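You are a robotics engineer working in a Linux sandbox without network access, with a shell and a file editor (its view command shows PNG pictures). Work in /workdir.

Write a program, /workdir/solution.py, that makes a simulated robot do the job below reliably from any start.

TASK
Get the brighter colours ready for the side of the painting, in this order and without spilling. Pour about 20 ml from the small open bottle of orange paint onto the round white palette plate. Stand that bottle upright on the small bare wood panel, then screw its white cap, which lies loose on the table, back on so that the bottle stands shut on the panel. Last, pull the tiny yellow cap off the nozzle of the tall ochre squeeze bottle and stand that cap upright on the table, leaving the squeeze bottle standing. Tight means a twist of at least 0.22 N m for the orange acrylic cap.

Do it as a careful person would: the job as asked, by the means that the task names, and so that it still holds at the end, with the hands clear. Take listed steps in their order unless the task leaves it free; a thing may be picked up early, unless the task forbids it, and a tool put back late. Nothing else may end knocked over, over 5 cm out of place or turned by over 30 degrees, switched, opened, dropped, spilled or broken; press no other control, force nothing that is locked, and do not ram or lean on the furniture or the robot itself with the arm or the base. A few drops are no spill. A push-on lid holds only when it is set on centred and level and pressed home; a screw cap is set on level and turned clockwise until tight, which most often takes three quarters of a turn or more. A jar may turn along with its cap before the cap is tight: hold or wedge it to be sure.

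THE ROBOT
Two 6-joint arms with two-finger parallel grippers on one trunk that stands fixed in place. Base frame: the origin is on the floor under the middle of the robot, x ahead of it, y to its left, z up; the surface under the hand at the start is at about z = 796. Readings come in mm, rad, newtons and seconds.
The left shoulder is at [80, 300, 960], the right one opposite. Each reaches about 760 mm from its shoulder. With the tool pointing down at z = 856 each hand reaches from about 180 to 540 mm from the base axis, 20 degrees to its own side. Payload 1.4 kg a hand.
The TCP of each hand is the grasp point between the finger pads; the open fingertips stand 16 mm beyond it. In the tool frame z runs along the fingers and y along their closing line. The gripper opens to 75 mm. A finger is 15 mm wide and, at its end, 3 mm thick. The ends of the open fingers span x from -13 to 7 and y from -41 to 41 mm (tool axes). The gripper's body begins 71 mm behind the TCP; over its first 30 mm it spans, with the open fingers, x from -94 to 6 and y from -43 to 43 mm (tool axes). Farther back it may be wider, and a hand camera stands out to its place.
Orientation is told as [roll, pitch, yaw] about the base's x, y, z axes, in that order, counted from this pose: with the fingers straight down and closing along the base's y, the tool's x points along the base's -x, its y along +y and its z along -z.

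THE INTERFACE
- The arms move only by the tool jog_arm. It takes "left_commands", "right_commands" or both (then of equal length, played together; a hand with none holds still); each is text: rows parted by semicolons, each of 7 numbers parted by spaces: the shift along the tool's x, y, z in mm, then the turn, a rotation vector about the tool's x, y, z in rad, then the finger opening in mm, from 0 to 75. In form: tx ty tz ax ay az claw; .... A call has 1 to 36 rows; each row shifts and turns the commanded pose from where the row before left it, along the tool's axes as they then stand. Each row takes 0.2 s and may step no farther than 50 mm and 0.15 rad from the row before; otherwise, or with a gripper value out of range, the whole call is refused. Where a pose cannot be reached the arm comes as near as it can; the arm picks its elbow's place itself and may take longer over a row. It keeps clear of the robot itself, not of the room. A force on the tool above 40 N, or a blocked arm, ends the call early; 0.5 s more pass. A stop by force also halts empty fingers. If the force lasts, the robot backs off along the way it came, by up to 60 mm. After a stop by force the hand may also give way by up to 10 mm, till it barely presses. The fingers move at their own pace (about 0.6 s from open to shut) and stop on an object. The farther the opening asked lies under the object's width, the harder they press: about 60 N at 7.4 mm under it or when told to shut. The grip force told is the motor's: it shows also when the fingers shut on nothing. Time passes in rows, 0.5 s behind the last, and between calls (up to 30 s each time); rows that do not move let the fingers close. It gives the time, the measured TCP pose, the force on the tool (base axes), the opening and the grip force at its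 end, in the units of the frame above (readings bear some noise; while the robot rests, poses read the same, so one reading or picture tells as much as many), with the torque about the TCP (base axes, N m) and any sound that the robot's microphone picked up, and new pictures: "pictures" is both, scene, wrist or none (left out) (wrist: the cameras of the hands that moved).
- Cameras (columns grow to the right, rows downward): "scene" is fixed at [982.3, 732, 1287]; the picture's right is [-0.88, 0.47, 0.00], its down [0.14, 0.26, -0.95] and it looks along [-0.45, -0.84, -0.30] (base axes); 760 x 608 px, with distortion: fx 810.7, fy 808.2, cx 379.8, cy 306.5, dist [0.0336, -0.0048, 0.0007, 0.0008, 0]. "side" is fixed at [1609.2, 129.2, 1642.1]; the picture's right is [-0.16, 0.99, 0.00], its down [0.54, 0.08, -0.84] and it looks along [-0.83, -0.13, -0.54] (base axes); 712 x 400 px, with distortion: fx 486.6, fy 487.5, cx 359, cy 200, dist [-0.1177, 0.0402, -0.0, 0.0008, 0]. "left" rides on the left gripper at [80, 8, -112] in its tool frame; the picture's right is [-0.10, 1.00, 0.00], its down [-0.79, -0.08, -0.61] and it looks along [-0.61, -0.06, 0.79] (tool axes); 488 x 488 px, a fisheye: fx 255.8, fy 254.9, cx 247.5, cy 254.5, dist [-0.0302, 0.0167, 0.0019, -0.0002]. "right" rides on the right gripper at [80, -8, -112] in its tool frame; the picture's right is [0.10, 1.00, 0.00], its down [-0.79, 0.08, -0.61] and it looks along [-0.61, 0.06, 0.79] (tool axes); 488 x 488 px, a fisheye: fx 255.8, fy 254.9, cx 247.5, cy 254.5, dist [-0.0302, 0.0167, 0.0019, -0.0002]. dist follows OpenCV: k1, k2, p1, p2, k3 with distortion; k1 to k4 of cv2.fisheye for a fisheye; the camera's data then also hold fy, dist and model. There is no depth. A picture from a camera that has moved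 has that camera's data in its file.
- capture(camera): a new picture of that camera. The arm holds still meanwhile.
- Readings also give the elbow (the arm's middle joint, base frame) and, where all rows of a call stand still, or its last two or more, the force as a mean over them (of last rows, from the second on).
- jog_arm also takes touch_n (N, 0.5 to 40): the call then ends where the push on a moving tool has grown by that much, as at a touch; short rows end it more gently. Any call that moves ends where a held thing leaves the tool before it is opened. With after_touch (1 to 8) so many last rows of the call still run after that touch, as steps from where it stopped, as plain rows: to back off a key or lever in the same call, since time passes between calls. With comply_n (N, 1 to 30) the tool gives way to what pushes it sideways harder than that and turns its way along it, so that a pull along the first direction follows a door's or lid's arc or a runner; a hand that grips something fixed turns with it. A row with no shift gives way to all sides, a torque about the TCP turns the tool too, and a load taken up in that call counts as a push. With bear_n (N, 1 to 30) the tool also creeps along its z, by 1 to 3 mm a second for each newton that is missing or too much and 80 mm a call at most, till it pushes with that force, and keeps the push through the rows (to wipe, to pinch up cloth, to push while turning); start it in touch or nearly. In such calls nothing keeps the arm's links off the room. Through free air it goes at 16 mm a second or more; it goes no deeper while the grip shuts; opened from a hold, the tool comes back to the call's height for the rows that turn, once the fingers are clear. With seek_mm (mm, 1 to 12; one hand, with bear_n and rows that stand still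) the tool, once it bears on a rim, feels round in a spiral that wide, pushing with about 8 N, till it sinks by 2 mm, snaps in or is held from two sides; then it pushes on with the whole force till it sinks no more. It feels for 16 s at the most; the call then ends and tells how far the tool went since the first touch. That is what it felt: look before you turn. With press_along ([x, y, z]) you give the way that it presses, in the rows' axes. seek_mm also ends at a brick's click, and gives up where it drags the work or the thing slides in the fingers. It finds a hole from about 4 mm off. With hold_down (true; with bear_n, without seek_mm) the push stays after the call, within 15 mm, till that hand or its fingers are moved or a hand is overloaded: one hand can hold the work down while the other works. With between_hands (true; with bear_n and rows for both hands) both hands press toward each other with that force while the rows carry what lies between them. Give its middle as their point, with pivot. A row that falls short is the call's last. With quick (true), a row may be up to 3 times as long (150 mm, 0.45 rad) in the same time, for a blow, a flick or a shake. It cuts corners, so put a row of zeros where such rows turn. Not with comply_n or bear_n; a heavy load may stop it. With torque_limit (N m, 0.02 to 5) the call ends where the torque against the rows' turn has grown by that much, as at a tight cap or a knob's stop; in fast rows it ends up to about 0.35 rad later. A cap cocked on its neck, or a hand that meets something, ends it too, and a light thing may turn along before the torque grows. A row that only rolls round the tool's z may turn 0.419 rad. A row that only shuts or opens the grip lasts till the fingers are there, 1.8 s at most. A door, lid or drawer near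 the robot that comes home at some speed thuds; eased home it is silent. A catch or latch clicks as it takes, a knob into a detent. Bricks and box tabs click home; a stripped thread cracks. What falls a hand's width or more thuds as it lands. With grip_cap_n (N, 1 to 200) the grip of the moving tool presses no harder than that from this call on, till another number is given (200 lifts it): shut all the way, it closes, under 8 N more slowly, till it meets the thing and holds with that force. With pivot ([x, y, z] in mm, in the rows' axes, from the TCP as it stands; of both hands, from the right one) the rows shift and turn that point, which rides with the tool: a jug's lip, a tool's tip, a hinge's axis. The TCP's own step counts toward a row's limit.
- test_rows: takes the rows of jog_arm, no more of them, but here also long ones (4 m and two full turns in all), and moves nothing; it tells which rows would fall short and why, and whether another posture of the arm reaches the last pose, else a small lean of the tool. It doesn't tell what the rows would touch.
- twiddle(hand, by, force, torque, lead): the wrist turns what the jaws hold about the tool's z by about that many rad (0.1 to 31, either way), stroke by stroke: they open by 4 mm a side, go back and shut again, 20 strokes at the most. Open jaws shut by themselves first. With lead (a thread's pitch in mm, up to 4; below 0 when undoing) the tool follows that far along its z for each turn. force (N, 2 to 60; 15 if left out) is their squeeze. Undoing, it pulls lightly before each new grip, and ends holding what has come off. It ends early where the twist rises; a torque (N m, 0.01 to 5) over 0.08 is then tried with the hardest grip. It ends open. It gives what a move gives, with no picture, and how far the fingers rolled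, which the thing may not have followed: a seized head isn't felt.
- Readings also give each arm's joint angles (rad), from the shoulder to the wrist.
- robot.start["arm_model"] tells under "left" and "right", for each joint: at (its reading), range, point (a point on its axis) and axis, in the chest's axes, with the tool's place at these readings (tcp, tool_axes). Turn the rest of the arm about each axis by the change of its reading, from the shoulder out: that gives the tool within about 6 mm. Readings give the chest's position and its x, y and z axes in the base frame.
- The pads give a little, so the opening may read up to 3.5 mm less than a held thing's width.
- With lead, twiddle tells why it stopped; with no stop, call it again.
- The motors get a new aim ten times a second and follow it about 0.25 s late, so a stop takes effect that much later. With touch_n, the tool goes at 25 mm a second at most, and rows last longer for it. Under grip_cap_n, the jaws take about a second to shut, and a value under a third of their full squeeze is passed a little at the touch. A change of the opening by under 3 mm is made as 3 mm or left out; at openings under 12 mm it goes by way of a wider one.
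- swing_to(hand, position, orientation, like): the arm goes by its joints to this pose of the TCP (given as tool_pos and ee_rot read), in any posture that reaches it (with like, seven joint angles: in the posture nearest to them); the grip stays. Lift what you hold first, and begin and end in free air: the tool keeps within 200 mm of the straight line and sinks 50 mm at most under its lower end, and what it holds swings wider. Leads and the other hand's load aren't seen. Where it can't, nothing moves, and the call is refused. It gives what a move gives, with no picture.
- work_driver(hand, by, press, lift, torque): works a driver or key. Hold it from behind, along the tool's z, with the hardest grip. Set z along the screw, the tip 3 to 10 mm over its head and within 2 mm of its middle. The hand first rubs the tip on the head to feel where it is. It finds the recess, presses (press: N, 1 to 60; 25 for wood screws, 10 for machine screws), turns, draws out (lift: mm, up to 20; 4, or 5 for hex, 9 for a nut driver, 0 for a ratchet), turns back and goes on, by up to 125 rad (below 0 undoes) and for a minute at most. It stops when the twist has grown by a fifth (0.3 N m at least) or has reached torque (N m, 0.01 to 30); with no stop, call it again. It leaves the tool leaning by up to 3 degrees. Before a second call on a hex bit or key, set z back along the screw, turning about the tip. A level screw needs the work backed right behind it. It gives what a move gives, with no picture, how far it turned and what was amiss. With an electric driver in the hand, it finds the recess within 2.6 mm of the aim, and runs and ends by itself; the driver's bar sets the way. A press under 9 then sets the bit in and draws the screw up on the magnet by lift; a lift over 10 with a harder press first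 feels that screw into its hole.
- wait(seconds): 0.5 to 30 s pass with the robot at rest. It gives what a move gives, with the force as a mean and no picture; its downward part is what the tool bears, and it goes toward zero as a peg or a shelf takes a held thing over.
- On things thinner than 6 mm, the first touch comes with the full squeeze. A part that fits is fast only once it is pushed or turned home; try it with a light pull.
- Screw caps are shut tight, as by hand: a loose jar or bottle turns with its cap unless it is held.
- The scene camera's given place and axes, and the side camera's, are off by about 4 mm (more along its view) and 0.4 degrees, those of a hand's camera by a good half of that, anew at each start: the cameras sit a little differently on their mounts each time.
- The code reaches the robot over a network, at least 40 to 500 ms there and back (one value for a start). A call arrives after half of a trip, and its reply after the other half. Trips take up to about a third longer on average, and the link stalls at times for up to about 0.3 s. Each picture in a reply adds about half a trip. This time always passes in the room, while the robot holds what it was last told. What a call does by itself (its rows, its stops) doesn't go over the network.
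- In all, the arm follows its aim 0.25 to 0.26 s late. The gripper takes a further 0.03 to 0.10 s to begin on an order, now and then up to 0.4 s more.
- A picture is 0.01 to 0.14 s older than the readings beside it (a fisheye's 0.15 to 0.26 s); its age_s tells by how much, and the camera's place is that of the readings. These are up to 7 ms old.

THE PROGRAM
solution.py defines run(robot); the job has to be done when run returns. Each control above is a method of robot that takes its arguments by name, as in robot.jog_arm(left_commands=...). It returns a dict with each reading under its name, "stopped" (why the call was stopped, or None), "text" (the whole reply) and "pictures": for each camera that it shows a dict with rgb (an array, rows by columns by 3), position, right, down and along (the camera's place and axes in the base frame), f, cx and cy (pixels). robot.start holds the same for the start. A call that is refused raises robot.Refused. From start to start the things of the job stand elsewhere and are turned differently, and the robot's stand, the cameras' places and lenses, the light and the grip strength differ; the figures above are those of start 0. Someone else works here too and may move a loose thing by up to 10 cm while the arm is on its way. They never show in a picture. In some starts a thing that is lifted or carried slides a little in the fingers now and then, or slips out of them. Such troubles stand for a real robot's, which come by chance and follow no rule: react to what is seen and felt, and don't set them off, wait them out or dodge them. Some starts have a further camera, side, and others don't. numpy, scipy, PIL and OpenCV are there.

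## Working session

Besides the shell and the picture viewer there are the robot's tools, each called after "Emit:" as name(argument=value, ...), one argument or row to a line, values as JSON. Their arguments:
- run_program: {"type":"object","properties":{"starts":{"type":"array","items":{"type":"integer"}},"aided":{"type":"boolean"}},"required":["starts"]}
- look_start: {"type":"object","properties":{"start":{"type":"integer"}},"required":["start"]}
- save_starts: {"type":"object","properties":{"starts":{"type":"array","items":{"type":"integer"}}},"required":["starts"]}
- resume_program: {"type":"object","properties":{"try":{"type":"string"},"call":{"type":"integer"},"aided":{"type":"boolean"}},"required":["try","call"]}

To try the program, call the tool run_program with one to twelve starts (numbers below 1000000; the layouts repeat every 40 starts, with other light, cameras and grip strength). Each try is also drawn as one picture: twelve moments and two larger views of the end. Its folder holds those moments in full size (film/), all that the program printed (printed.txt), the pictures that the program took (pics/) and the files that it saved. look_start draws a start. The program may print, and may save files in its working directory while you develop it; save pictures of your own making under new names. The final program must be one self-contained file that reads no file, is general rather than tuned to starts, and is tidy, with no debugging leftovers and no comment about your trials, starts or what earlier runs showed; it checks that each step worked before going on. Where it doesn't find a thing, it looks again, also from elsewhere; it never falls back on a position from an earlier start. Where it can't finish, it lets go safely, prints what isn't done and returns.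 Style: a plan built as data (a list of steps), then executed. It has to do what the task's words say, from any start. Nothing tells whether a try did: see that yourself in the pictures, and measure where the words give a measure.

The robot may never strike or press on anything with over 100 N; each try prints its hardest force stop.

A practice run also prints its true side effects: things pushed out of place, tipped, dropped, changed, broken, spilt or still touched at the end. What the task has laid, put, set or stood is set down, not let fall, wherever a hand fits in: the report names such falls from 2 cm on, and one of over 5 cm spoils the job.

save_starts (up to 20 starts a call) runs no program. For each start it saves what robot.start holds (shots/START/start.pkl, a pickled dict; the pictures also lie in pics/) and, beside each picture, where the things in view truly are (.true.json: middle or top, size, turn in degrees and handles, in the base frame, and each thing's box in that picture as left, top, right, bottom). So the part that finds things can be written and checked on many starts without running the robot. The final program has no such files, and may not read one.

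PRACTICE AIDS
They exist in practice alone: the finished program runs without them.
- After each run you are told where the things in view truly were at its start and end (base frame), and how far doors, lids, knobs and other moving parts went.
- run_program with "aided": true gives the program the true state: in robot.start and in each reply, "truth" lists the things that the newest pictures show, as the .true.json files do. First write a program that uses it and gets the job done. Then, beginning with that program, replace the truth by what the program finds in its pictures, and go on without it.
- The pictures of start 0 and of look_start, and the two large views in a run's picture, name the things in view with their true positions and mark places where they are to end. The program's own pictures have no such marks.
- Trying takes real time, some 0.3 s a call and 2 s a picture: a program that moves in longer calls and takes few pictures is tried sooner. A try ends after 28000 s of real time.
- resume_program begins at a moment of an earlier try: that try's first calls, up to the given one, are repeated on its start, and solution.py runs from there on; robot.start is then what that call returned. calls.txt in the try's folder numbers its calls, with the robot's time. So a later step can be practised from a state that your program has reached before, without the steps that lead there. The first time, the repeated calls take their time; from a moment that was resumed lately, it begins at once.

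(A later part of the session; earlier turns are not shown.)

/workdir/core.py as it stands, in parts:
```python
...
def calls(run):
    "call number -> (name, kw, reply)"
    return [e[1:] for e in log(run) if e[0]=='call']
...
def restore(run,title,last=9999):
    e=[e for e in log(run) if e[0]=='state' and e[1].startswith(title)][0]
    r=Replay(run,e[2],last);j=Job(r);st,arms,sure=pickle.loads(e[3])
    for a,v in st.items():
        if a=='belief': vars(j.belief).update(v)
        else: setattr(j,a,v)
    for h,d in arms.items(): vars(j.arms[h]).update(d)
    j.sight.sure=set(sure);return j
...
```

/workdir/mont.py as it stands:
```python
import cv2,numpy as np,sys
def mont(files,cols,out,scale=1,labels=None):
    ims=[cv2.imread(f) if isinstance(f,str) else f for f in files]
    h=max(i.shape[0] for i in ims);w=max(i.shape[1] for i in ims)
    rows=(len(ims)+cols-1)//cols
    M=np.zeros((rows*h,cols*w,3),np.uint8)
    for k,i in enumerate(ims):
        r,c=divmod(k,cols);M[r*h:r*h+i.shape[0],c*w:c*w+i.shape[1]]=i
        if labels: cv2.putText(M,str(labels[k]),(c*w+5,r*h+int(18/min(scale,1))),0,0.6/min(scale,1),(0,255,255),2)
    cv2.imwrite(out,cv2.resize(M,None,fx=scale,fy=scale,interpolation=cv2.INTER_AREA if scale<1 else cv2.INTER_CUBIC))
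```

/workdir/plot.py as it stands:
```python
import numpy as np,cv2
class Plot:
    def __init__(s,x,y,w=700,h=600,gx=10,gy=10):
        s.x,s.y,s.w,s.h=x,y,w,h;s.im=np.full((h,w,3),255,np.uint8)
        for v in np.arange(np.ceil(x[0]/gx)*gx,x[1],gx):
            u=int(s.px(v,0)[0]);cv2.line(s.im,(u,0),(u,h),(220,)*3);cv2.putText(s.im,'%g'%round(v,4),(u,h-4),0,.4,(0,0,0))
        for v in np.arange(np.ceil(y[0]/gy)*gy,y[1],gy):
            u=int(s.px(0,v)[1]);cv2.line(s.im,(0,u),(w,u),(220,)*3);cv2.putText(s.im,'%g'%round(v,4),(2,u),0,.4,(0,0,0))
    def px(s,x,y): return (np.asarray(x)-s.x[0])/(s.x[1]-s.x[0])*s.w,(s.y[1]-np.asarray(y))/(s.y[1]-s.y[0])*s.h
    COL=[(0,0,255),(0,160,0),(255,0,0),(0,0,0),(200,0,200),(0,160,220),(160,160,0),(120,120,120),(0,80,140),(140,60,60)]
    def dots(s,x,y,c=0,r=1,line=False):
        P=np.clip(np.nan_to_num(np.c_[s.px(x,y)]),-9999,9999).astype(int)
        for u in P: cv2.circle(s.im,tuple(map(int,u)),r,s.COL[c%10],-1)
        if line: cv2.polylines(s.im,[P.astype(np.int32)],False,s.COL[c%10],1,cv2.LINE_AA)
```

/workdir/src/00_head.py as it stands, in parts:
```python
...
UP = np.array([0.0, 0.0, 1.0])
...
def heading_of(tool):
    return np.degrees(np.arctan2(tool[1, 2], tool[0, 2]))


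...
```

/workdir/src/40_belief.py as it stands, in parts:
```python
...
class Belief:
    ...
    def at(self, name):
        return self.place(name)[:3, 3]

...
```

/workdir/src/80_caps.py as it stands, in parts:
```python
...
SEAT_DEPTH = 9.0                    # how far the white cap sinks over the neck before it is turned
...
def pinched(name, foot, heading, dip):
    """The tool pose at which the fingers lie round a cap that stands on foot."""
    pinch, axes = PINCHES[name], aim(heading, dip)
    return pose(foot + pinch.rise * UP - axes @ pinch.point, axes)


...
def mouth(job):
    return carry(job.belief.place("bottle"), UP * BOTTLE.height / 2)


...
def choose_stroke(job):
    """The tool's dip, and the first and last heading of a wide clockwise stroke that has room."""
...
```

```bash
cd /workdir; cat src/70_bottle.py; python3 sm.py 024
```

```text
# ---------------------------------------------------------------- the orange bottle

CLASPS = {"right": (82, 0), "left": (75, 7)}    # the TCP's height, and how far short of the axis it stays
GRIP_DIP, BOTTLE_FORCE, BOTTLE_WEIGHT = 16.0, 45, 1.85
LIP_RADIUS = 11.8
CARRY_TILT, FIRST_TILT, LAST_TILT = 40, 64, 97
BOTTLE_RIM = 5                      # pixels round the bottle that do not count as paint
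PUDDLE_DEPTH = 14.0                 # from the plate's rim down to the paint's surface
AREA_PER_ML = 230.0                 # the paint spreads till it is a good 4 mm deep
ML_PER_DEGREE = 4.3                 # what more tilt lets out in the end
FLOW_LAG = 4.0                      # seconds by which the flow trails the tilt
RUN_ON = 1.7                        # seconds for which it still runs after a picture


def side_way(foot, heading, hand="right"):
    """Tool poses that lead from the side onto the bottle standing at foot."""
    height, short = CLASPS[hand]
    grasp = pose(foot + height * UP - short * level(heading), aim(heading, GRIP_DIP))
    return [shifted(grasp, up * UP - back * level(heading)) for back, up in ((75, 35), (50, 8), (0, 0))]


def foot_of(job, name):
    return job.belief.at(name) - UP * THINGS[name].shape.height / 2


def clasp_bottle(job, arm):
    """Close a hand round the standing bottle, looking all the way whether it is still there."""
    for _ in range(4):
        foot = foot_of(job, "bottle")
        headings = range(-100, 101, 5)
        costs = 0.25 * np.array(headings) if arm is job.left else 0     # leave room for the right hand
        heading = headings[job.best(arm, [side_way(foot, heading, arm.hand) for heading in headings], costs,
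                                    "reach the bottle", opening=OPEN, ignore=("table", "bottle"))]
        job.travel(arm, side_way(foot, heading, arm.hand)[0])
        if job.approach(arm, "bottle", lambda: side_way(foot_of(job, "bottle"), heading, arm.hand), 2.5):
            arm.grip(0, BOTTLE_FORCE)
            if 42 < arm.gap < 52:
                return
            arm.grip(OPEN)
            arm.go(*side_way(foot, heading, arm.hand)[1::-1])
        job.find("bottle", arm.hand)
    raise Failed("the fingers did not close on the bottle")


def take_bottle(job):
    arm = job.right
    if job.belief.holder["bottle"]:
        return
    clasp_bottle(job, arm)
    job.belief.put("bottle", job.belief.place("bottle"), spread(2, 1.5), "right")
    arm.go(shifted(arm.tool, 25 * UP), shifted(arm.tool, 70 * UP), pace=12, load=BOTTLE_WEIGHT)
    job.check_hold("bottle")


def upright(job, name, heading):
    """The axes that a carried thing has when it is upright and the tool points along a heading."""
    along = job.belief.in_hand(name)[2, :3]
    return rot(UP * (np.radians(heading) - np.arctan2(along[1], along[0])))


def stood(job, name, foot, heading):
    """The tool pose at which a carried thing stands upright on foot."""
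    place = pose(foot + UP * THINGS[name].shape.height / 2, upright(job, name, heading))
    return place @ inverse(job.belief.in_hand(name))


Pouring = namedtuple("Pouring", "lip heading toward")


def tipped(job, pouring, tilts):
    """The tool poses at which the bottle is tilted by so many degrees over the pouring spot."""
    tilts = np.radians(np.array(tilts, float))
    toward = level(pouring.toward)
    turn = rot(tilts[:, None] * np.cross(UP, toward))
    hanging = BOTTLE.height * np.cos(tilts) + (BOTTLE.radius - LIP_RADIUS) * np.sin(tilts)
    lips = pouring.lip + np.maximum(TABLE_Z + 60 + hanging - pouring.lip[2], 0)[:, None] * UP
    middles = lips - turn @ (UP * BOTTLE.height / 2 + LIP_RADIUS * toward)
    return pose(middles, turn @ upright(job, "bottle", pouring.heading)) @ inverse(job.belief.in_hand("bottle"))


def in_sight(job, view, tools, spots):
    """For each tool pose, the share of a full puddle round its spot that the camera would see."""
    cameras = tools @ inverse(job.right.tool) @ view.pose
    ring = np.array([level(heading) for heading in range(0, 360, 30)])
    puddles = spots[:, None] + np.vstack([22 * ring[::2], 46 * ring])
    return sample(view.clear, view.lens((puddles - cameras[:, None, :3, 3]) @ cameras[:, :3, :3])).mean(1)


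def choose_pouring(job):
    """The way to pour that has most room, with the lip low over the plate and the puddle in sight."""
    plate, random = job.belief.at("plate"), job.space.random
    view = job.check_hold("bottle")
    view.hide(BOTTLE.hull(job.belief.place("bottle")), BOTTLE_RIM)
    # A trial is the lip's offset from the plate, the tool's heading, and the turn from it to the pour.
    trials = random.uniform([-45, -45, 45, -100, -130], [45, 45, 115, 100, 130], (4000, 5))
    for scatter in (10, 6, 3, 0):
        trials = trials[(np.hypot(*trials[:, :2].T) < 50) & (trials[:, 2] > 45) & (trials[:, 2] < 125)
                        & (np.abs(trials[:, 4]) > 35)]
        pourings = [Pouring(plate + trial[:3], trial[3], trial[3] + trial[4]) for trial in trials]
        ways = np.array([tipped(job, pouring, (CARRY_TILT, FIRST_TILT, 80, LAST_TILT)) for pouring in pourings])
        spots = plate + trials[:, :3] * [1, 1, 0] - PUDDLE_DEPTH * UP
        hidden = 2 - in_sight(job, view, ways[:, 2], spots) - in_sight(job, view, ways[:, 3], spots)
        costs = (0.15 * np.hypot(*trials[:, :2].T) + 0.2 * trials[:, 2]
                 + 0.1 * np.abs(np.abs(trials[:, 4]) - 90) + 50 * hidden)
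        if not scatter:
            return pourings[job.best(job.right, ways, costs, "pour", enough=28)]
        leaders = trials[np.argsort(-job.merits(job.right, ways, enough=28) + costs)[:25]]
        trials = np.vstack([leaders, np.repeat(leaders, 20, 0) + random.normal(0, scatter, (500, 5))])


def paint_on_plate(job, view):
    """Millilitres of orange paint on the plate, from the area of its puddle; None if the plate is gone."""
    view, plate = job.sight.shaded(view, "plate", BOTTLE_RIM), job.belief.place("plate")
    rim = fit_outline(view, PLATE, plate, spread(4, 1), 4)
    if not rim or rim.share < 0.3:
        return None
    steps = np.arange(-100.0, 101)
    offsets = np.stack(np.meshgrid(steps, steps, [-PUDDLE_DEPTH]), -1)[:, :, 0]
    orange = sample(view.like["orange"] * view.clear, view.pixel(plate[:3, 3] + offsets)) > 0.5
    orange &= np.linalg.norm(offsets[..., :2], axis=-1) < 98
    orange = cv2.morphologyEx(orange.astype(np.uint8), cv2.MORPH_OPEN, np.ones((7, 7)))
    outlines = cv2.findContours(orange, cv2.RETR_EXTERNAL, cv2.CHAIN_APPROX_NONE)[0]
    return sum(cv2.contourArea(cv2.convexHull(outline)) for outline in outlines) / AREA_PER_ML


def lean_over_plate(job):
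    """Bring the bottle over the plate and tilt it to short of pouring; give the way to pour."""
    arm = job.right
    for _ in range(4):
        job.find("plate")
        pouring, plate = choose_pouring(job), job.belief.at("plate")
        job.travel(arm, tipped(job, pouring, [CARRY_TILT])[0], pace=15)
        for tilt in (CARRY_TILT, FIRST_TILT):
            arm.go(*tipped(job, pouring, [(CARRY_TILT + tilt) / 2, tilt]), pace=15)
            if not job.is_there("plate", plate, job.check_hold("bottle")):
                arm.go(*tipped(job, pouring, [CARRY_TILT]), pace=15)
                break
        else:
            arm.settle(tipped(job, pouring, [FIRST_TILT])[0], 4)
            return pouring
    raise Failed("the plate was not under the bottle")


def trickle(job, pouring, tilt, millilitres):
    """Tilt on by small steps till the puddle, with what is still to run, is full; give the last tilt."""
    arm, last_tilt, history = job.right, LAST_TILT, []
    for _ in range(60):
        arm.follow(tipped(job, pouring, [tilt]), rest=3, pictures="wrist")
        seen = paint_on_plate(job, job.sight.plain_view("right", arm.reply["pictures"]["right"], arm.gap))
        if seen is None or not job.holds("bottle"):
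            break
        history.append((arm.reply["time"], seen))
        seconds, grown = np.subtract(history[-1], history[-2:][0])
        rate = max(grown, 0) / max(seconds, 1)
        if seen + (RUN_ON + seconds / 2) * rate > millilitres or tilt >= last_tilt and rate < 0.1:
            break
        if seen - history[0][1] < 0.3:
            step = 1.5
        else:
            step = np.clip(0.6 * (millilitres + 2 - seen - FLOW_LAG * rate) / ML_PER_DEGREE, 0, 1)
        if seen - history[0][1] > 2:       # whatever the pictures show, so much more tilt must do
            last_tilt = min(last_tilt, tilt + (millilitres - seen) / ML_PER_DEGREE + 1)
        tilt = min(tilt + step, last_tilt)
    arm.go(*tipped(job, pouring, [tilt - 6, tilt - 12]), pace=15)
    return tilt


def pour(job, millilitres):
    """Pour while the hand's camera measures the puddle, and top it up if it is short."""
    arm, pouring = job.right, None
    for _ in range(4):
        if job.poured > 0.87 * millilitres:
            break
        if pouring is None:
            pouring, tilt = lean_over_plate(job), FIRST_TILT
        tilt = trickle(job, pouring, tilt, millilitres + 0.7) - 2
        job.robot.wait(seconds=1.5)
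        seen = paint_on_plate(job, job.check_hold("bottle"))
        job.poured = job.poured if seen is None else seen
        if seen is None or job.poured > 0.87 * millilitres:
            arm.go(*tipped(job, pouring, np.linspace(tilt - 15, CARRY_TILT, 4)), pace=15)
            pouring = None
    if job.poured <= 0.87 * millilitres:
        raise Failed("too little paint came out")
    print(f"About {job.poured:.0f} ml of paint lie on the plate.")


def choose_stand(job):
    """Where on the panel to stand the bottle, as an offset from its middle, and the tool's heading."""
    top = job.belief.at("panel") * [1, 1, 0] + PANEL_Z * UP
    offsets = [np.zeros(3)] + [reach * level(heading) for reach in (12, 24) for heading in range(0, 360, 45)]
    trials = [(offset, heading) for offset in offsets for heading in range(-60, 101, 10)]
    ways = [[stood(job, "bottle", top + offset - back * level(heading), heading) for back in (0, 30, 60)]
            for offset, heading in trials]
    spots = top + np.array([offset for offset, _ in trials])
    stretch = np.linalg.norm((spots - SHOULDER["left"])[:, :2], axis=1)
    crowding = 150 - np.linalg.norm((spots - job.belief.at("squeeze"))[:, :2], axis=1)
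    costs = (0.2 * np.linalg.norm(spots - top, axis=1) + 0.5 * np.maximum(stretch - 670, 0)
             + 0.3 * np.maximum(crowding, 0))
    return trials[job.best(job.right, ways, costs, "stand the bottle on the panel", ignore=("table",))]


def check_on_panel(job):
    job.find("bottle")
    if np.abs(carry(inverse(job.belief.place("panel")), job.belief.at("bottle"))[:2]).max() > 45:
        raise Failed("the bottle does not stand on the panel")


def stand_bottle(job):
    arm, belief = job.right, job.belief

    def over_spot(height):
        return stood(job, "bottle", belief.at("panel") * [1, 1, 0] + offset + (PANEL_Z + height) * UP, heading)

    for _ in range(4):
        job.find("panel")
        (offset, heading), panel = choose_stand(job), belief.at("panel")
        job.travel(arm, over_spot(50), pace=15)
        if job.is_there("panel", panel, job.check_hold("bottle")):
            break
    else:
        raise Failed("the panel was not under the bottle")
    arm.go(over_spot(12), pace=10)
    job.check_hold("bottle")
    arm.settle(over_spot(10), 2)
    arm.go(over_spot(0), pace=4)
    for depth in (2, 8, 14):
        arm.follow([over_spot(-depth)] * 3, load=0)
        if foot_of(job, "bottle")[2] > PANEL_Z - depth - 5:
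            break
    job.release(arm, "bottle", PANEL_Z, OPEN)
    arm.go(*side_way(foot_of(job, "bottle"), heading)[1::-1], pace=12)
    check_on_panel(job)


def hold_bottle(job):
    """Steady the bottle with the left hand, once the right hand has made way."""
    job.make_way()
    clasp_bottle(job, job.left)
start202 sv4 R:rol,rol,rol,rol | tb5 | po23 R:pla N:pla [0.4 4.3 7.7 11.6 15.8 18.4 @85.6] | sb7 N:pan | hb7 | tc12 | seat7 taps0 | scr37 str6 Mz[0.1,0.0,0.1,0.1,-0.1,0.5,0.7] | lg3 | pt6 | st8 | w2
start218 sv4 R:rol,rol,rol | tb6 | po22 [1.9 3.8 7.0 10.4 14.4 17.8 18.4 @84.4] | sb7 N:pan,pan | hb5 | tc8 | seat16 taps1 | scr39 str6 Mz[0.3,0.4,0.5,0.5,0.4,0.6,0.8] | lg3 | pt9 N:squ | st9 | w2
start220 sv4 | tb7 | po22 N:pla [0.9 3.3 5.7 8.8 12.9 16.5 18.6 @85.1] | sb7 N:pan | hb5 | tc6 | seat29 taps5 | scr41 str7 Mz[0.1,0.1,0.1,0.2,-0.1,0.3,0.7] | lg3 | pt15 N:squ | st10 | w2
start223 sv4 R:rol,rol,rol,rol,rol,rol | tb9 P:bot STOP FAILED | tb6 | po20 N:pla [2.2 4.3 7.1 10.0 13.8 18.0 19.6 @81.9] | sb7 N:pan | hb7 | tc18 N:cap,cap | seat13 taps1 | scr42 str7 Mz[0.1,0.1,0.1,0.2,-0.0,0.4,0.7] | lg3 | pt6 N:squ | st9 | w2
start224 sv4 R:rol | tb5 | po24 N:pla [0.8 4.3 8.2 12.0 15.6 18.5 19.3 @86.5] | sb8 N:pan | hb5 | tc8 | seat14 taps1 | scr65 str10 Mz[0.3,0.3,0.6,0.7,0.4,0.6,0.7] | lg3 | pt3 N:squ,squ,squ,squ FAILED | pt3 N:squ,squ,squ FAILED | pt3 N:squ,squ,squ FAILED | pt3 N:squ,squ,squ FAILED | pt3 N:squ,squ,squ FAILED | pt5 N:squ,squ,squ FAILED
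start226 sv4 R:rol | tb5 | po21 N:pla [0.5 3.5 6.8 10.4 14.5 18.0 20.6 @83.3] | sb7 N:pan | hb8 | tc10 | seat18 taps2 | scr38 str6 Mz[0.1,0.1,0.3,0.3,-0.1,0.5,0.8] | lg3 | pt9 | st10 | w2
start228 sv4 R:rol | tb5 | po25 N:pla [2.2 4.8 8.6 13.1 17.1 19.9 @87.1] | sb8 N:pan | hb7 | tc6 | seat8 taps0 | scr31 str5 Mz[0.1,0.1,0.1,0.0,0.4,0.6,0.7] | lg3 | pt0 FAILED | pt0 FAILED | pt0 FAILED | pt0 FAILED | pt0 FAILED | pt2 FAILED
start229 sv4 R:rol,rol,rol,rol,rol,rol | tb7 P:bot STOP FAILED | tb7 P:bot STOP FAILED | tb5 | po28 [2.2 4.7 8.3 12.2 15.5 18.8 21.1 @88.3] | sb7 N:pan | hb13 | tc6 | seat10 taps0 | scr46 str8 Mz[0.1,0.1,0.4,0.4,0.0,0.4,0.8] | lg3 | pt6 | st9 | w2
start231 sv4 R:rol,rol,rol | tb5 | po24 N:pla [2.7 6.0 9.9 13.4 17.4 20.6 @87.0] | sb7 N:pan | hb5 | tc5 | seat8 taps0 | scr45 str8 Mz[0.1,0.1,0.1,0.1,0.0,0.5,0.8] | lg3 | pt7 N:squ | st9 | w2
start234 sv4 | tb5 | po20 N:pla [0.3 1.9 5.1 8.7 12.5 16.1 18.3 @81.6] | sb7 N:pan | hb7 | tc8 | seat13 R:cap taps1 | scr44 str8 Mz[0.1,0.1,0.3,0.4,-0.1,0.5,0.7] | lg3 | pt10 | st11 | w2
start235 sv4 | tb5 | po21 N:pla [3.7 7.9 12.2 16.4 19.8 @84.9] | sb7 N:pan | hb5 | tc10 | seat10 taps0 | scr35 str6 Mz[0.1,0.1,0.1,0.1,-0.0,0.6,0.8] | lg3 | pt15 | st9 | w2
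start239 sv4 | tb5 | po21 N:pla [1.1 3.4 5.6 8.4 11.6 15.5 19.3 21.9 @82.9] | sb6 N:pan | hb5 | tc5 | seat6 taps0 | scr47 str8 Mz[0.1,0.1,0.4,0.3,-0.0,0.4,0.7] | lg3 | pt6 | st9 | w2
```

View /workdir/runs/024_start224/film.png

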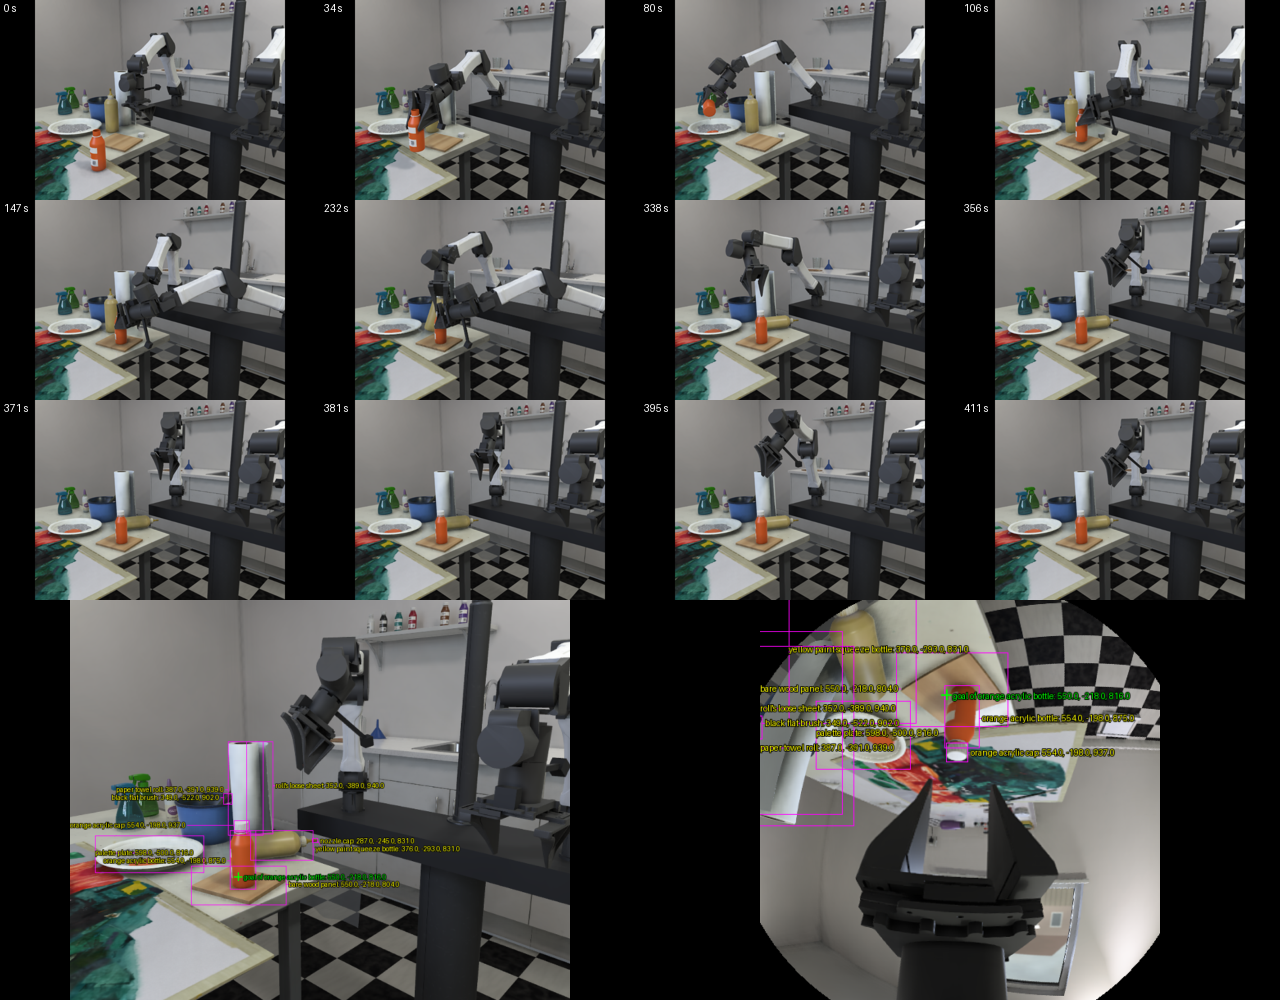

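```bash
cd /workdir; awk '/^== set the white/,/^== let go/' runs/024_start224/trace.txt | grep -v 'fuse.*room' | cut -c1-210 | sed -n '1,8p;28,75p'; sed -n 1,83p src/10_kin.py
```

```text
== set the white cap on the neck call 92
   fuse #93 scene bottle share 0.73 n 96 [ 5.2  5.8  3.9 -1.6 -1.4 -0. ] 
   fuse #93 scene squeeze share 0.95 n 113 [ 2.6  2.5  2.  -2.4  1.  -0.8] 
   route [[453.0, -213.0, 1003.0], [549.0, -210.0, 1002.0], [547.0, -199.0, 991.0]]
 #94 r t 152.7 tcp [ 546.3 -199.5  990.4] cmd-q [ 0.1  0.6 -0.3 -0.1  0.4 -0.4] gap 28.5 F [-6.1, -0.5, -2.7] M [-0.01, -0.07, -0.04]   off [ 1.   0.   0.4 -0.1 -0.8 -0.4]
 #95 r t 154.1 tcp [ 546.4 -198.9  987.2] cmd-q [ 0.1 -0.8  0.2 -0.3 -0.3  0.2] gap 28.5 F [5.0, -1.5, 1.2] M [0.04, 0.01, 0.04]   off [ 0.8 -0.6  3.6 -0.1 -0.6 -0. ]
   fuse #96 right cap share 0.90 n 47 [-0.8 -1.1 -0.3  1.  -0.  -0. ] 
   fuse #96 right bottle share 0.85 n 106 [-0.4  0.1  1.1 -0.1 -0.6  0. ] 
== screw the white cap tight call 112
 #113 r t 177.1 tcp [ 546.9 -198.8  951.7] cmd-q [-0.   0.4  0.6 -0.5  0.1 -0.4] gap 42.6 F [0.4, 0.7, 1.2] M [0.05, 0.11, -0.04] {'grip_cap_n': 20} 
   put cap [ 550.5 -195.4  941.1] {}
 #114 r t 178.6 tcp [ 546.2 -200.9  950.7] cmd-q [-0.1 -0.8  0.3 -0.3  0.2  0.4] gap 42.6 F [5.2, 0.4, 1.4] M [-0.06, 0.05, 0.0]   off [-0.3  0.9  1.8 -0.1 -0.1  0.1]
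 #115 r t 181.5 tcp [ 549.1 -201.9  953.6] cmd-q [-0.2  0.8 -0.7  0.4  0.4 -0.2] gap 42.6 F [-7.6, 1.2, -2.1] M [-0.05, -0.01, -0.01]   off [ 0.2  0.1 -1.1 -0.3  0.4 -0.3]
   fuse #116 right cap share 0.96 n 81 [ 0.6 -2.6 -0.4 -0.4  0.9  0. ] 
 #117 r t 183.4 tcp [ 549.5 -202.8  950.1] cmd-q [-0.2 -0.5 -0.1 -0.1  0.   0.1] gap 42.6 F [5.8, -0.3, 0.8] M [-0.05, -0.01, 0.02]   off [ 0.3 -0.4  2.2 -0.4  0.6  0.8]
 #118 r t 185.4 tcp [ 549.5 -202.9  950.1] cmd-q [-0.3 -0.3 -0.5  0.3  0.1  0.2] gap 28.5 F [7.2, -0.3, 1.5] M [-0.06, 0.1, 0.11] {'grip_cap_n': 50} 
 #119 r t 186.9 tcp [ 549.1 -202.1  949.5] cmd-q [-0.1 -0.4  0.9 -1.1 -0.6  0.7] gap 28.5 F [6.7, -0.3, 3.1] M [-0.12, 0.1, 0.11]   off [ 0.5 -1.  -3.2 -0.5  0.8  0.2]
 #120 r t 191.0 tcp [ 546.6 -200.2  948.9] cmd-q [ 0.1 -0.2  0.5 -0.5 -0.6  0.6] gap 28.5 F [4.8, 0.8, 2.2] M [-0.12, 0.12, 0.08] {'torque_limit': 0.35} 
 #121 r t 192.9 tcp [ 545.7 -201.2  946.6] cmd-q [ 0.1 -0.2  0.1 -0.4 -0.2  0.7] gap 42.6 F [2.4, 0.6, 0.2] M [0.04, 0.05, 0.07] {'grip_cap_n': 200} 
 #122 r t 195.7 tcp [ 550.2 -204.   953.2] cmd-q [-0.2  0.8 -0.5  0.3  0.4 -0.3] gap 42.6 F [-5.9, 0.8, -0.9] M [-0.01, -0.02, -0.06]   off [-0.4  0.8 -0.9 -0.   0.8  0.6]
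   fuse #123 right cap share 1.00 n 84 [ 0.1 -2.3 -0.1 -0.3  0.   0. ] 
 #124 r t 198.4 tcp [ 549.8 -203.4  952.4] cmd-q [-0.1  0.7 -0.6  0.2  0.2 -0.2] gap 28.7 F [-0.4, 1.5, 0.7] M [-0.14, -0.05, -0.02] {'grip_cap_n': 50} 
 #125 r t 199.9 tcp [ 549.5 -203.5  952.2] cmd-q [-0.3  0.   0.8 -0.7  0.1 -0.1] gap 28.7 F [5.9, -0.7, 4.0] M [-0.16, 0.18, 0.07]   off [ 0.1 -0.5 -6.  -0.2  0.8  0.6]
 #126 r t 204.4 tcp [ 546.  -200.8  951.7] cmd-q [ 0.   0.2  0.4 -0.5 -0.5  0.3] gap 28.7 F [4.7, 0.2, 1.9] M [-0.01, 0.1, 0.1] {'torque_limit': 0.35} 
 #127 r t 206.2 tcp [ 545.9 -200.9  951.5] cmd-q [ 0.   0.2  0.4 -0.5 -0.5  0.3] gap 41.6 F [2.7, -0.7, 1.6] M [0.06, 0.01, 0.08] {'grip_cap_n': 200} 
 #128 r t 209.1 tcp [ 549.1 -204.7  952.7] cmd-q [-0.2  1.2 -1.4  0.7  0.4 -0.1] gap 41.6 F [0.0, 0.4, -0.2] M [-0.02, 0.02, -0.02]   off [ 0.7  0.6 -0.5 -0.   0.7  0.3]
   fuse #129 right cap share 1.00 n 84 [ 0.1 -1.6 -0.3  0.8  0.4  0. ] 
 #130 r t 211.6 tcp [ 549.1 -204.5  953.6] cmd-q [-0.1  0.9 -0.6  0.2  0.3 -0.1] gap 28.3 F [2.0, 0.0, 2.2] M [-0.12, 0.12, -0.01] {'grip_cap_n': 50} 
 #131 r t 213.1 tcp [ 547.5 -203.4  953.7] cmd-q [ 0.   0.6  0.  -0.4 -0.7 -0.5] gap 28.3 F [5.9, -1.1, 4.0] M [-0.09, 0.33, 0.05]   off [ 1.8 -1.  -7.6 -0.7  0.7  0.9]
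 #132 r t 217.9 tcp [ 544.1 -201.7  952.9] cmd-q [ 0.1  0.3  0.6 -1.1 -0.5  0.2] gap 28.3 F [3.6, -0.9, 3.4] M [-0.16, 0.31, 0.06] {'torque_limit': 0.35} 
 #133 r t 219.6 tcp [ 542.6 -202.2  948.3] cmd-q [ 0.   0.5 -0.6 -0.1 -0.1  0.1] gap 42.4 F [-4.2, -0.6, -1.0] M [0.0, 0.01, 0.01] {'grip_cap_n': 200} 
 #134 r t 222.5 tcp [ 549.2 -205.5  952.3] cmd-q [-0.2  1.2 -1.3  0.8  0.7 -0.5] gap 42.4 F [-6.5, 1.8, -2.0] M [0.0, -0.02, -0.04]   off [ 0.3  1.1 -0.2  0.4  0.6  0.6]
   fuse #135 right cap share 1.00 n 84 [-1.4 -2.1 -0.6  0.3  0.1  0. ] 
 #136 r t 224.9 tcp [ 548.9 -204.4  952.9] cmd-q [-0.2  1.1 -1.1  0.4  0.4  0.1] gap 28.3 F [-2.4, 0.1, 0.8] M [-0.11, -0.01, 0.01] {'grip_cap_n': 50} 
 #137 r t 226.4 tcp [ 547.6 -204.1  952.7] cmd-q [-0.1  0.6 -0.2  0.  -0.3 -0.4] gap 28.3 F [5.8, 0.3, 4.5] M [-0.11, 0.3, 0.03]   off [ 1.  -0.8 -6.9 -0.3  0.8  0.7]
 #138 r t 231.7 tcp [ 543.1 -202.1  952. ] cmd-q [ 0.1  0.6 -0.1 -0.3 -0.4  0.3] gap 28.3 F [4.4, -1.3, 2.9] M [-0.14, 0.24, 0.08] {'torque_limit': 0.35} 
 #139 r t 233.6 tcp [ 543.2 -202.2  951.9] cmd-q [ 0.1  0.6 -0.  -0.3 -0.4  0.3] gap 42.4 F [2.7, -0.5, 2.2] M [0.01, 0.09, 0.09] {'grip_cap_n': 200} 
 #140 r t 236.4 tcp [ 547.5 -206.1  951.5] cmd-q [-0.2  1.2 -1.4  0.6  0.6  0. ] gap 42.4 F [-7.2, 0.9, -2.0] M [-0.05, 0.0, -0.04]   off [1.3 1.1 0.3 0.4 0.5 0.1]
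   fuse #141 right cap share 1.00 n 84 [-1.8 -1.8 -0.7  0.2  0.4  0. ] 
 #142 r t 239.1 tcp [ 547.8 -205.2  952.2] cmd-q [-0.2  1.3 -1.6  0.7  0.5 -0.1] gap 28.7 F [-5.2, 0.5, -0.1] M [-0.1, -0.07, -0.03] {'grip_cap_n': 50} 
 #143 r t 240.6 tcp [ 546.6 -204.7  951.8] cmd-q [-0.1  0.1  0.6 -0.7 -0.4  0. ] gap 28.7 F [7.1, -0.7, 4.1] M [-0.11, 0.3, 0.05]   off [ 1.1 -0.5 -6.3 -0.2  0.6  0.4]
 #144 r t 245.4 tcp [ 541.7 -202.9  951.4] cmd-q [ 0.1  0.5  0.1 -0.6 -0.2  0.2] gap 28.5 F [3.5, 0.5, 4.2] M [-0.08, 0.28, 0.08] {'torque_limit': 0.35} 
 #145 r t 247.3 tcp [ 542.  -201.8  951.6] cmd-q [ 0.1  0.5  0.  -0.4 -0.5  0.1] gap 41.4 F [2.5, 0.4, 2.7] M [0.05, 0.09, 0.06] {'grip_cap_n': 200} 
 #146 r t 250.2 tcp [ 546.3 -206.5  951.6] cmd-q [-0.1  1.1 -1.2  0.5  0.3  0. ] gap 41.4 F [-7.5, 1.4, -0.7] M [-0.07, 0.01, -0.03]   off [ 1.6  1.2 -0.2  0.2  0.3  0.1]
   fuse #147 right cap share 1.00 n 84 [-1.7 -2.5 -0.7 -0.4 -0.1  0. ] 
 #148 r t 252.9 tcp [ 547.  -205.6  952.3] cmd-q [-0.1  1.1 -1.2  0.4  0.2  0. ] gap 28.3 F [-7.9, 0.5, 0.1] M [-0.1, -0.09, -0.04] {'grip_cap_n': 50} 
 #149 r t 254.3 tcp [ 545.8 -204.7  952.6] cmd-q [-0.2  0.4  0.4 -0.5 -0.5 -0. ] gap 28.3 F [11.1, -1.0, 5.9] M [-0.07, 0.39, 0.03]   off [ 1.2 -1.2 -7.5 -0.4  0.6  0.2]
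 #150 r t 258.4 tcp [ 542.9 -203.   951.2] cmd-q [ 0.2  0.1  0.6 -0.6 -0.7  0.5] gap 28.3 F [3.6, 0.5, 3.4] M [-0.03, 0.09, 0.12] {'torque_limit': 0.35} 
 #151 r t 260.3 tcp [ 542.9 -203.   951.1] cmd-q [ 0.1  0.2  0.5 -0.5 -0.6  0.3] gap 42.4 F [3.8, 0.0, 1.9] M [0.04, 0.04, 0.07] {'grip_cap_n': 200} 
 #152 r t 263.2 tcp [ 545.2 -207.1  951.6] cmd-q [-0.2  1.5 -1.8  0.9  0.4 -0.1] gap 42.4 F [-12.5, 1.9, -3.1] M [-0.13, -0.04, -0.09]   off [ 2.   1.2 -0.5  0.2  0.4  0.1]
   fuse #153 right cap share 0.95 n 80 [-1.3 -1.9 -0.8 -0.2  0.1  0. ] 
 #154 r t 265.6 tcp [ 547.1 -206.5  952.4] cmd-q [-0.1  0.9 -0.7  0.2  0.4  0. ] gap 28.3 F [-0.7, -0.1, 0.2] M [-0.07, 0.03, -0.04] {'grip_cap_n': 50} 
 #155 r t 267.1 tcp [ 545.9 -207.2  952.1] cmd-q [-0.1  0.2  0.8 -0.7  0.3 -0.2] gap 28.3 F [-0.7, 0.7, 1.5] M [-0.29, 0.17, -0.05]   off [ 0.6  0.7 -7.4 -0.1  0.5  0.5]
 #156 r t 271.2 tcp [ 541.9 -203.6  951. ] cmd-q [ 0.1  0.2  0.6 -0.8 -0.5  0.5] gap 28.3 F [3.2, -0.7, 2.5] M [-0.09, 0.24, 0.1] {'torque_limit': 0.35} 
 #157 r t 272.9 tcp [ 541.9 -203.9  950.8] cmd-q [ 0.1  0.2  0.6 -0.7 -0.3  0.3] gap 42.4 F [4.4, -0.1, 2.0] M [0.03, 0.03, 0.08] {'grip_cap_n': 200} 
 #158 r t 275.8 tcp [ 545.3 -207.6  951.8] cmd-q [-0.1  1.3 -1.3  0.6  0.4 -0.2] gap 42.4 F [-6.1, 0.6, -1.5] M [-0.05, -0.02, -0.02]   off [ 1.4  1.1 -1.1  0.1  0.3  0.1]


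# ---------------------------------------------------------------- the arms' build

SHOULDER = {"left": np.array([60.0, 300, 960]), "right": np.array([60.0, -300, 960])}
HIP, UPPER_ARM, FOREARM, WRIST_LINK, ELBOW_BEND = 20.0, 264.0, 252.2, 74.0, 0.2402
WRIST_IN_TOOL = np.array([-44.0, 0, -166.3])
JOINT_LOW = np.array([-2.5, -1.536, 0.45, -1.536, -1.536, -2.059])
JOINT_HIGH = np.array([2.5, 2.059, 3.054, 1.536, 1.536, 2.059])

# Spheres (x, y, z, radius; tool axes) round one finger, and round the body and its camera.
FINGER_SPHERES = np.array([(0, 3, 8, 8), (-6, 5, -12, 13), (-18, 9, -34, 21),
                           (-30, 14, -56, 28), (-70, 10, -70, 22)], float)
BODY_SPHERES = np.array([(-20, 25, -86, 28), (-20, -25, -86, 28), (-68, 25, -86, 28),
                         (-68, -25, -86, 28), (-44, 0, -118, 36), (-44, 0, -160, 38),
                         (15, 0, -130, 12), (45, 0, -126, 12), (86, 0, -119, 20)], float)


def link(joints, angle):
    """Unit vectors in the arm's plane, at an angle from the vertical."""
    out = np.stack([np.cos(joints[..., 0]), np.sin(joints[..., 0]), 0 * angle], -1)
    return np.sin(angle)[..., None] * out + np.cos(angle)[..., None] * UP


def joint_points(hand, joints):
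    """The shoulder, the elbow, the forearm's end and the wrist."""
    _, second, third, fourth = np.moveaxis(joints[..., :4], -1, 0)
    shoulder = SHOULDER[hand] + HIP * link(joints, 0 * second + np.pi / 2)
    elbow = shoulder + UPPER_ARM * link(joints, second)
    end = elbow + FOREARM * link(joints, second + third - ELBOW_BEND)
    return shoulder, elbow, end, end + WRIST_LINK * link(joints, second + third + fourth)


def forward(hand, joints):
    """Tool poses of joint angles."""
    angles = np.stack([joints[..., 0], joints[..., 1:4].sum(-1), -joints[..., 4]], -1)
    axes = Rotation.from_euler("ZYX", angles).as_matrix() @ rot(joints[..., 5:] * UP)
    return pose(joint_points(hand, joints)[3] - axes @ WRIST_IN_TOOL, axes)


def solve(hand, tools):
    """Joint angles of tool poses, and the rad left to the nearest limit (below 0: no reach)."""
    wrist = tools[..., :3, 3] + tools[..., :3, :3] @ WRIST_IN_TOOL - SHOULDER[hand]
    first = np.arctan2(wrist[..., 1], wrist[..., 0])
    local = rot(-first[..., None] * UP) @ tools[..., :3, :3]
    side = np.arcsin(np.clip(local[..., 1, 2], -1, 1))
    pitch = np.arctan2(local[..., 0, 2], local[..., 2, 2]) % (2 * np.pi)
    out = np.hypot(wrist[..., 0], wrist[..., 1]) - HIP - WRIST_LINK * np.sin(pitch)
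    up = wrist[..., 2] - WRIST_LINK * np.cos(pitch)
    cosine = (out ** 2 + up ** 2 - UPPER_ARM ** 2 - FOREARM ** 2) / (2 * UPPER_ARM * FOREARM)
    bend = np.arccos(np.clip(cosine, -1, 1))
    second = np.arctan2(out, up) - np.arctan2(FOREARM * np.sin(bend),
                                              UPPER_ARM + FOREARM * np.cos(bend))
    third = bend + ELBOW_BEND
    rolled = rot(side[..., None] * [1, 0, 0]) @ rot(pitch[..., None] * [0, -1, 0]) @ local
    roll = np.arctan2(rolled[..., 1, 0], rolled[..., 0, 0])
    joints = np.stack([first, second, third, pitch - second - third, side, roll], -1)
    margin = np.minimum(joints - JOINT_LOW, JOINT_HIGH - joints).min(-1)
    return joints, margin - np.maximum(cosine - 1, 0)


def arm_spheres(hand, joints):
    """Spheres round the links of an arm."""
    shoulder, elbow, end, wrist = joint_points(hand, joints)
    forearm = joints[..., 1] + joints[..., 2]
    knee = elbow + 60 * link(joints, forearm - np.pi / 2) + 50 * link(joints, forearm)
    motor = link(joints, forearm + joints[..., 3] - np.pi / 2)
    centres = [shoulder + (elbow - shoulder) * share for share in (0.4, 0.6, 0.8, 1)]
    centres += [knee + (end - knee) * share for share in (0, 0.25, 0.5, 0.75, 1)]
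    centres += [wrist + 45 * motor, (end + wrist) / 2 + 40 * motor]
    radii = np.array([36, 36, 36, 48, 45, 34, 34, 34, 42, 42, 36.0])
    centres = np.stack(centres, -2)
    return np.concatenate([centres, 0 * centres[..., :1] + radii[:, None]], -1)


def hand_spheres(opening):
    finger = FINGER_SPHERES + [0, opening / 2, 0, 0]
    return np.vstack([finger, finger * [1, -1, 1, 1], BODY_SPHERES])


def read_pose(reply, hand):
    axes = Rotation.from_euler("xyz", reply[hand + "_ee_rot"]).as_matrix()
    return pose(reply[hand + "_tool_pos"], axes @ aim(0, 90))
```

```bash
cd /workdir; ls runs/024_start224/film; cat > t37.py <<'E'
from core import *
R='024_start224';C=calls(R)
ns=[n for n in range(92,185) if 'right' in C[n][2].get('pictures',{})]
print(ns)
j=restore(R,'screw')
print('squeeze',j.belief.at('squeeze'),'bottle',j.belief.at('bottle'),'left heading',heading_of(j.left.tool), choose_stroke(j))
dip,first,last=choose_stroke(j)
for d in (50,60,70):
    hs=list(range(120,20,-5))
    ways=np.array([pinched("cap", mouth(j) - SEAT_DEPTH * UP, h, d) for h in hs])
    room,m=j.space.room('right',ways,opening=42,ignore=("table", "bottle", "cap", "left"))
    print(d,room.round(),m.round(2))
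import glob
fs=sorted(glob.glob(f'runs/{R}/film/*'))
ims=[cv2.imread(f) for f in fs if any(k in f for k in ('04','05'))]
print(fs)
ims=[cv2.resize(cv2.imread(fs[k])[150:500,120:470],None,fx=2,fy=2) for k in (4,5)]
cv2.imwrite('v/a.png',np.hstack(ims))
E
python3 t37.py
```

```text
00_0s.png
01_34s.png
02_80s.png
03_106s.png
04_147s.png
05_232s.png
06_338s.png
07_356s.png
08_371s.png
09_381s.png
10_395s.png
11_411s.png
[92, 96, 98, 100, 105, 112, 116, 123, 129, 135, 141, 147, 153, 159, 165, 179]
squeeze [ 481.07 -354.83  904.05] bottle [ 551.46 -195.43  875.75] left heading -79.67455466461003 (50, 80, 45)
50 [-1. -2. -3. -3. -3. -3. -3. 17. 11.  1. -6. -8. -4.  5. 16. 25. 35. 46. 54. 61.] [-1.03 -0.9  -0.77 -0.63 -0.48 -0.34 -0.21  0.07  0.24  0.37  0.49  0.59  0.68  0.77  0.84  0.9   0.95  0.99  1.02  1.05]
60 [14. 13. 13. 12. 12. 13. 13. 13. 24. 15.  9.  8. 11. 19. 28. 39. 51. 58. 63. 69.] [-0.81 -0.72 -0.62 -0.53 -0.43 -0.33 -0.23 -0.21  0.06  0.18  0.28  0.36  0.43  0.5   0.55  0.6   0.64  0.68  0.7   0.72]
70 [29. 29. 28. 28. 29. 29. 29. 29. 29. 30. 30. 29. 31. 36. 42. 50. 54. 57. 59. 61.] [-0.62 -0.56 -0.51 -0.45 -0.4  -0.34 -0.29 -0.26 -0.24 -0.21 -0.21 -0.21 -0.02  0.07  0.13  0.17  0.21  0.23  0.26  0.27]
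['runs/024_start224/film/00_0s.png', 'runs/024_start224/film/01_34s.png', 'runs/024_start224/film/02_80s.png', 'runs/024_start224/film/03_106s.png', 'runs/024_start224/film/04_147s.png', 'runs/024_start224/film/05_232s.png', 'runs/024_start224/film/06_338s.png', 'runs/024_start224/film/07_356s.png', 'runs/024_start224/film/08_371s.png', 'runs/024_start224/film/09_381s.png', 'runs/024_start224/film/10_395s.png', 'runs/024_start224/film/11_411s.png']
```

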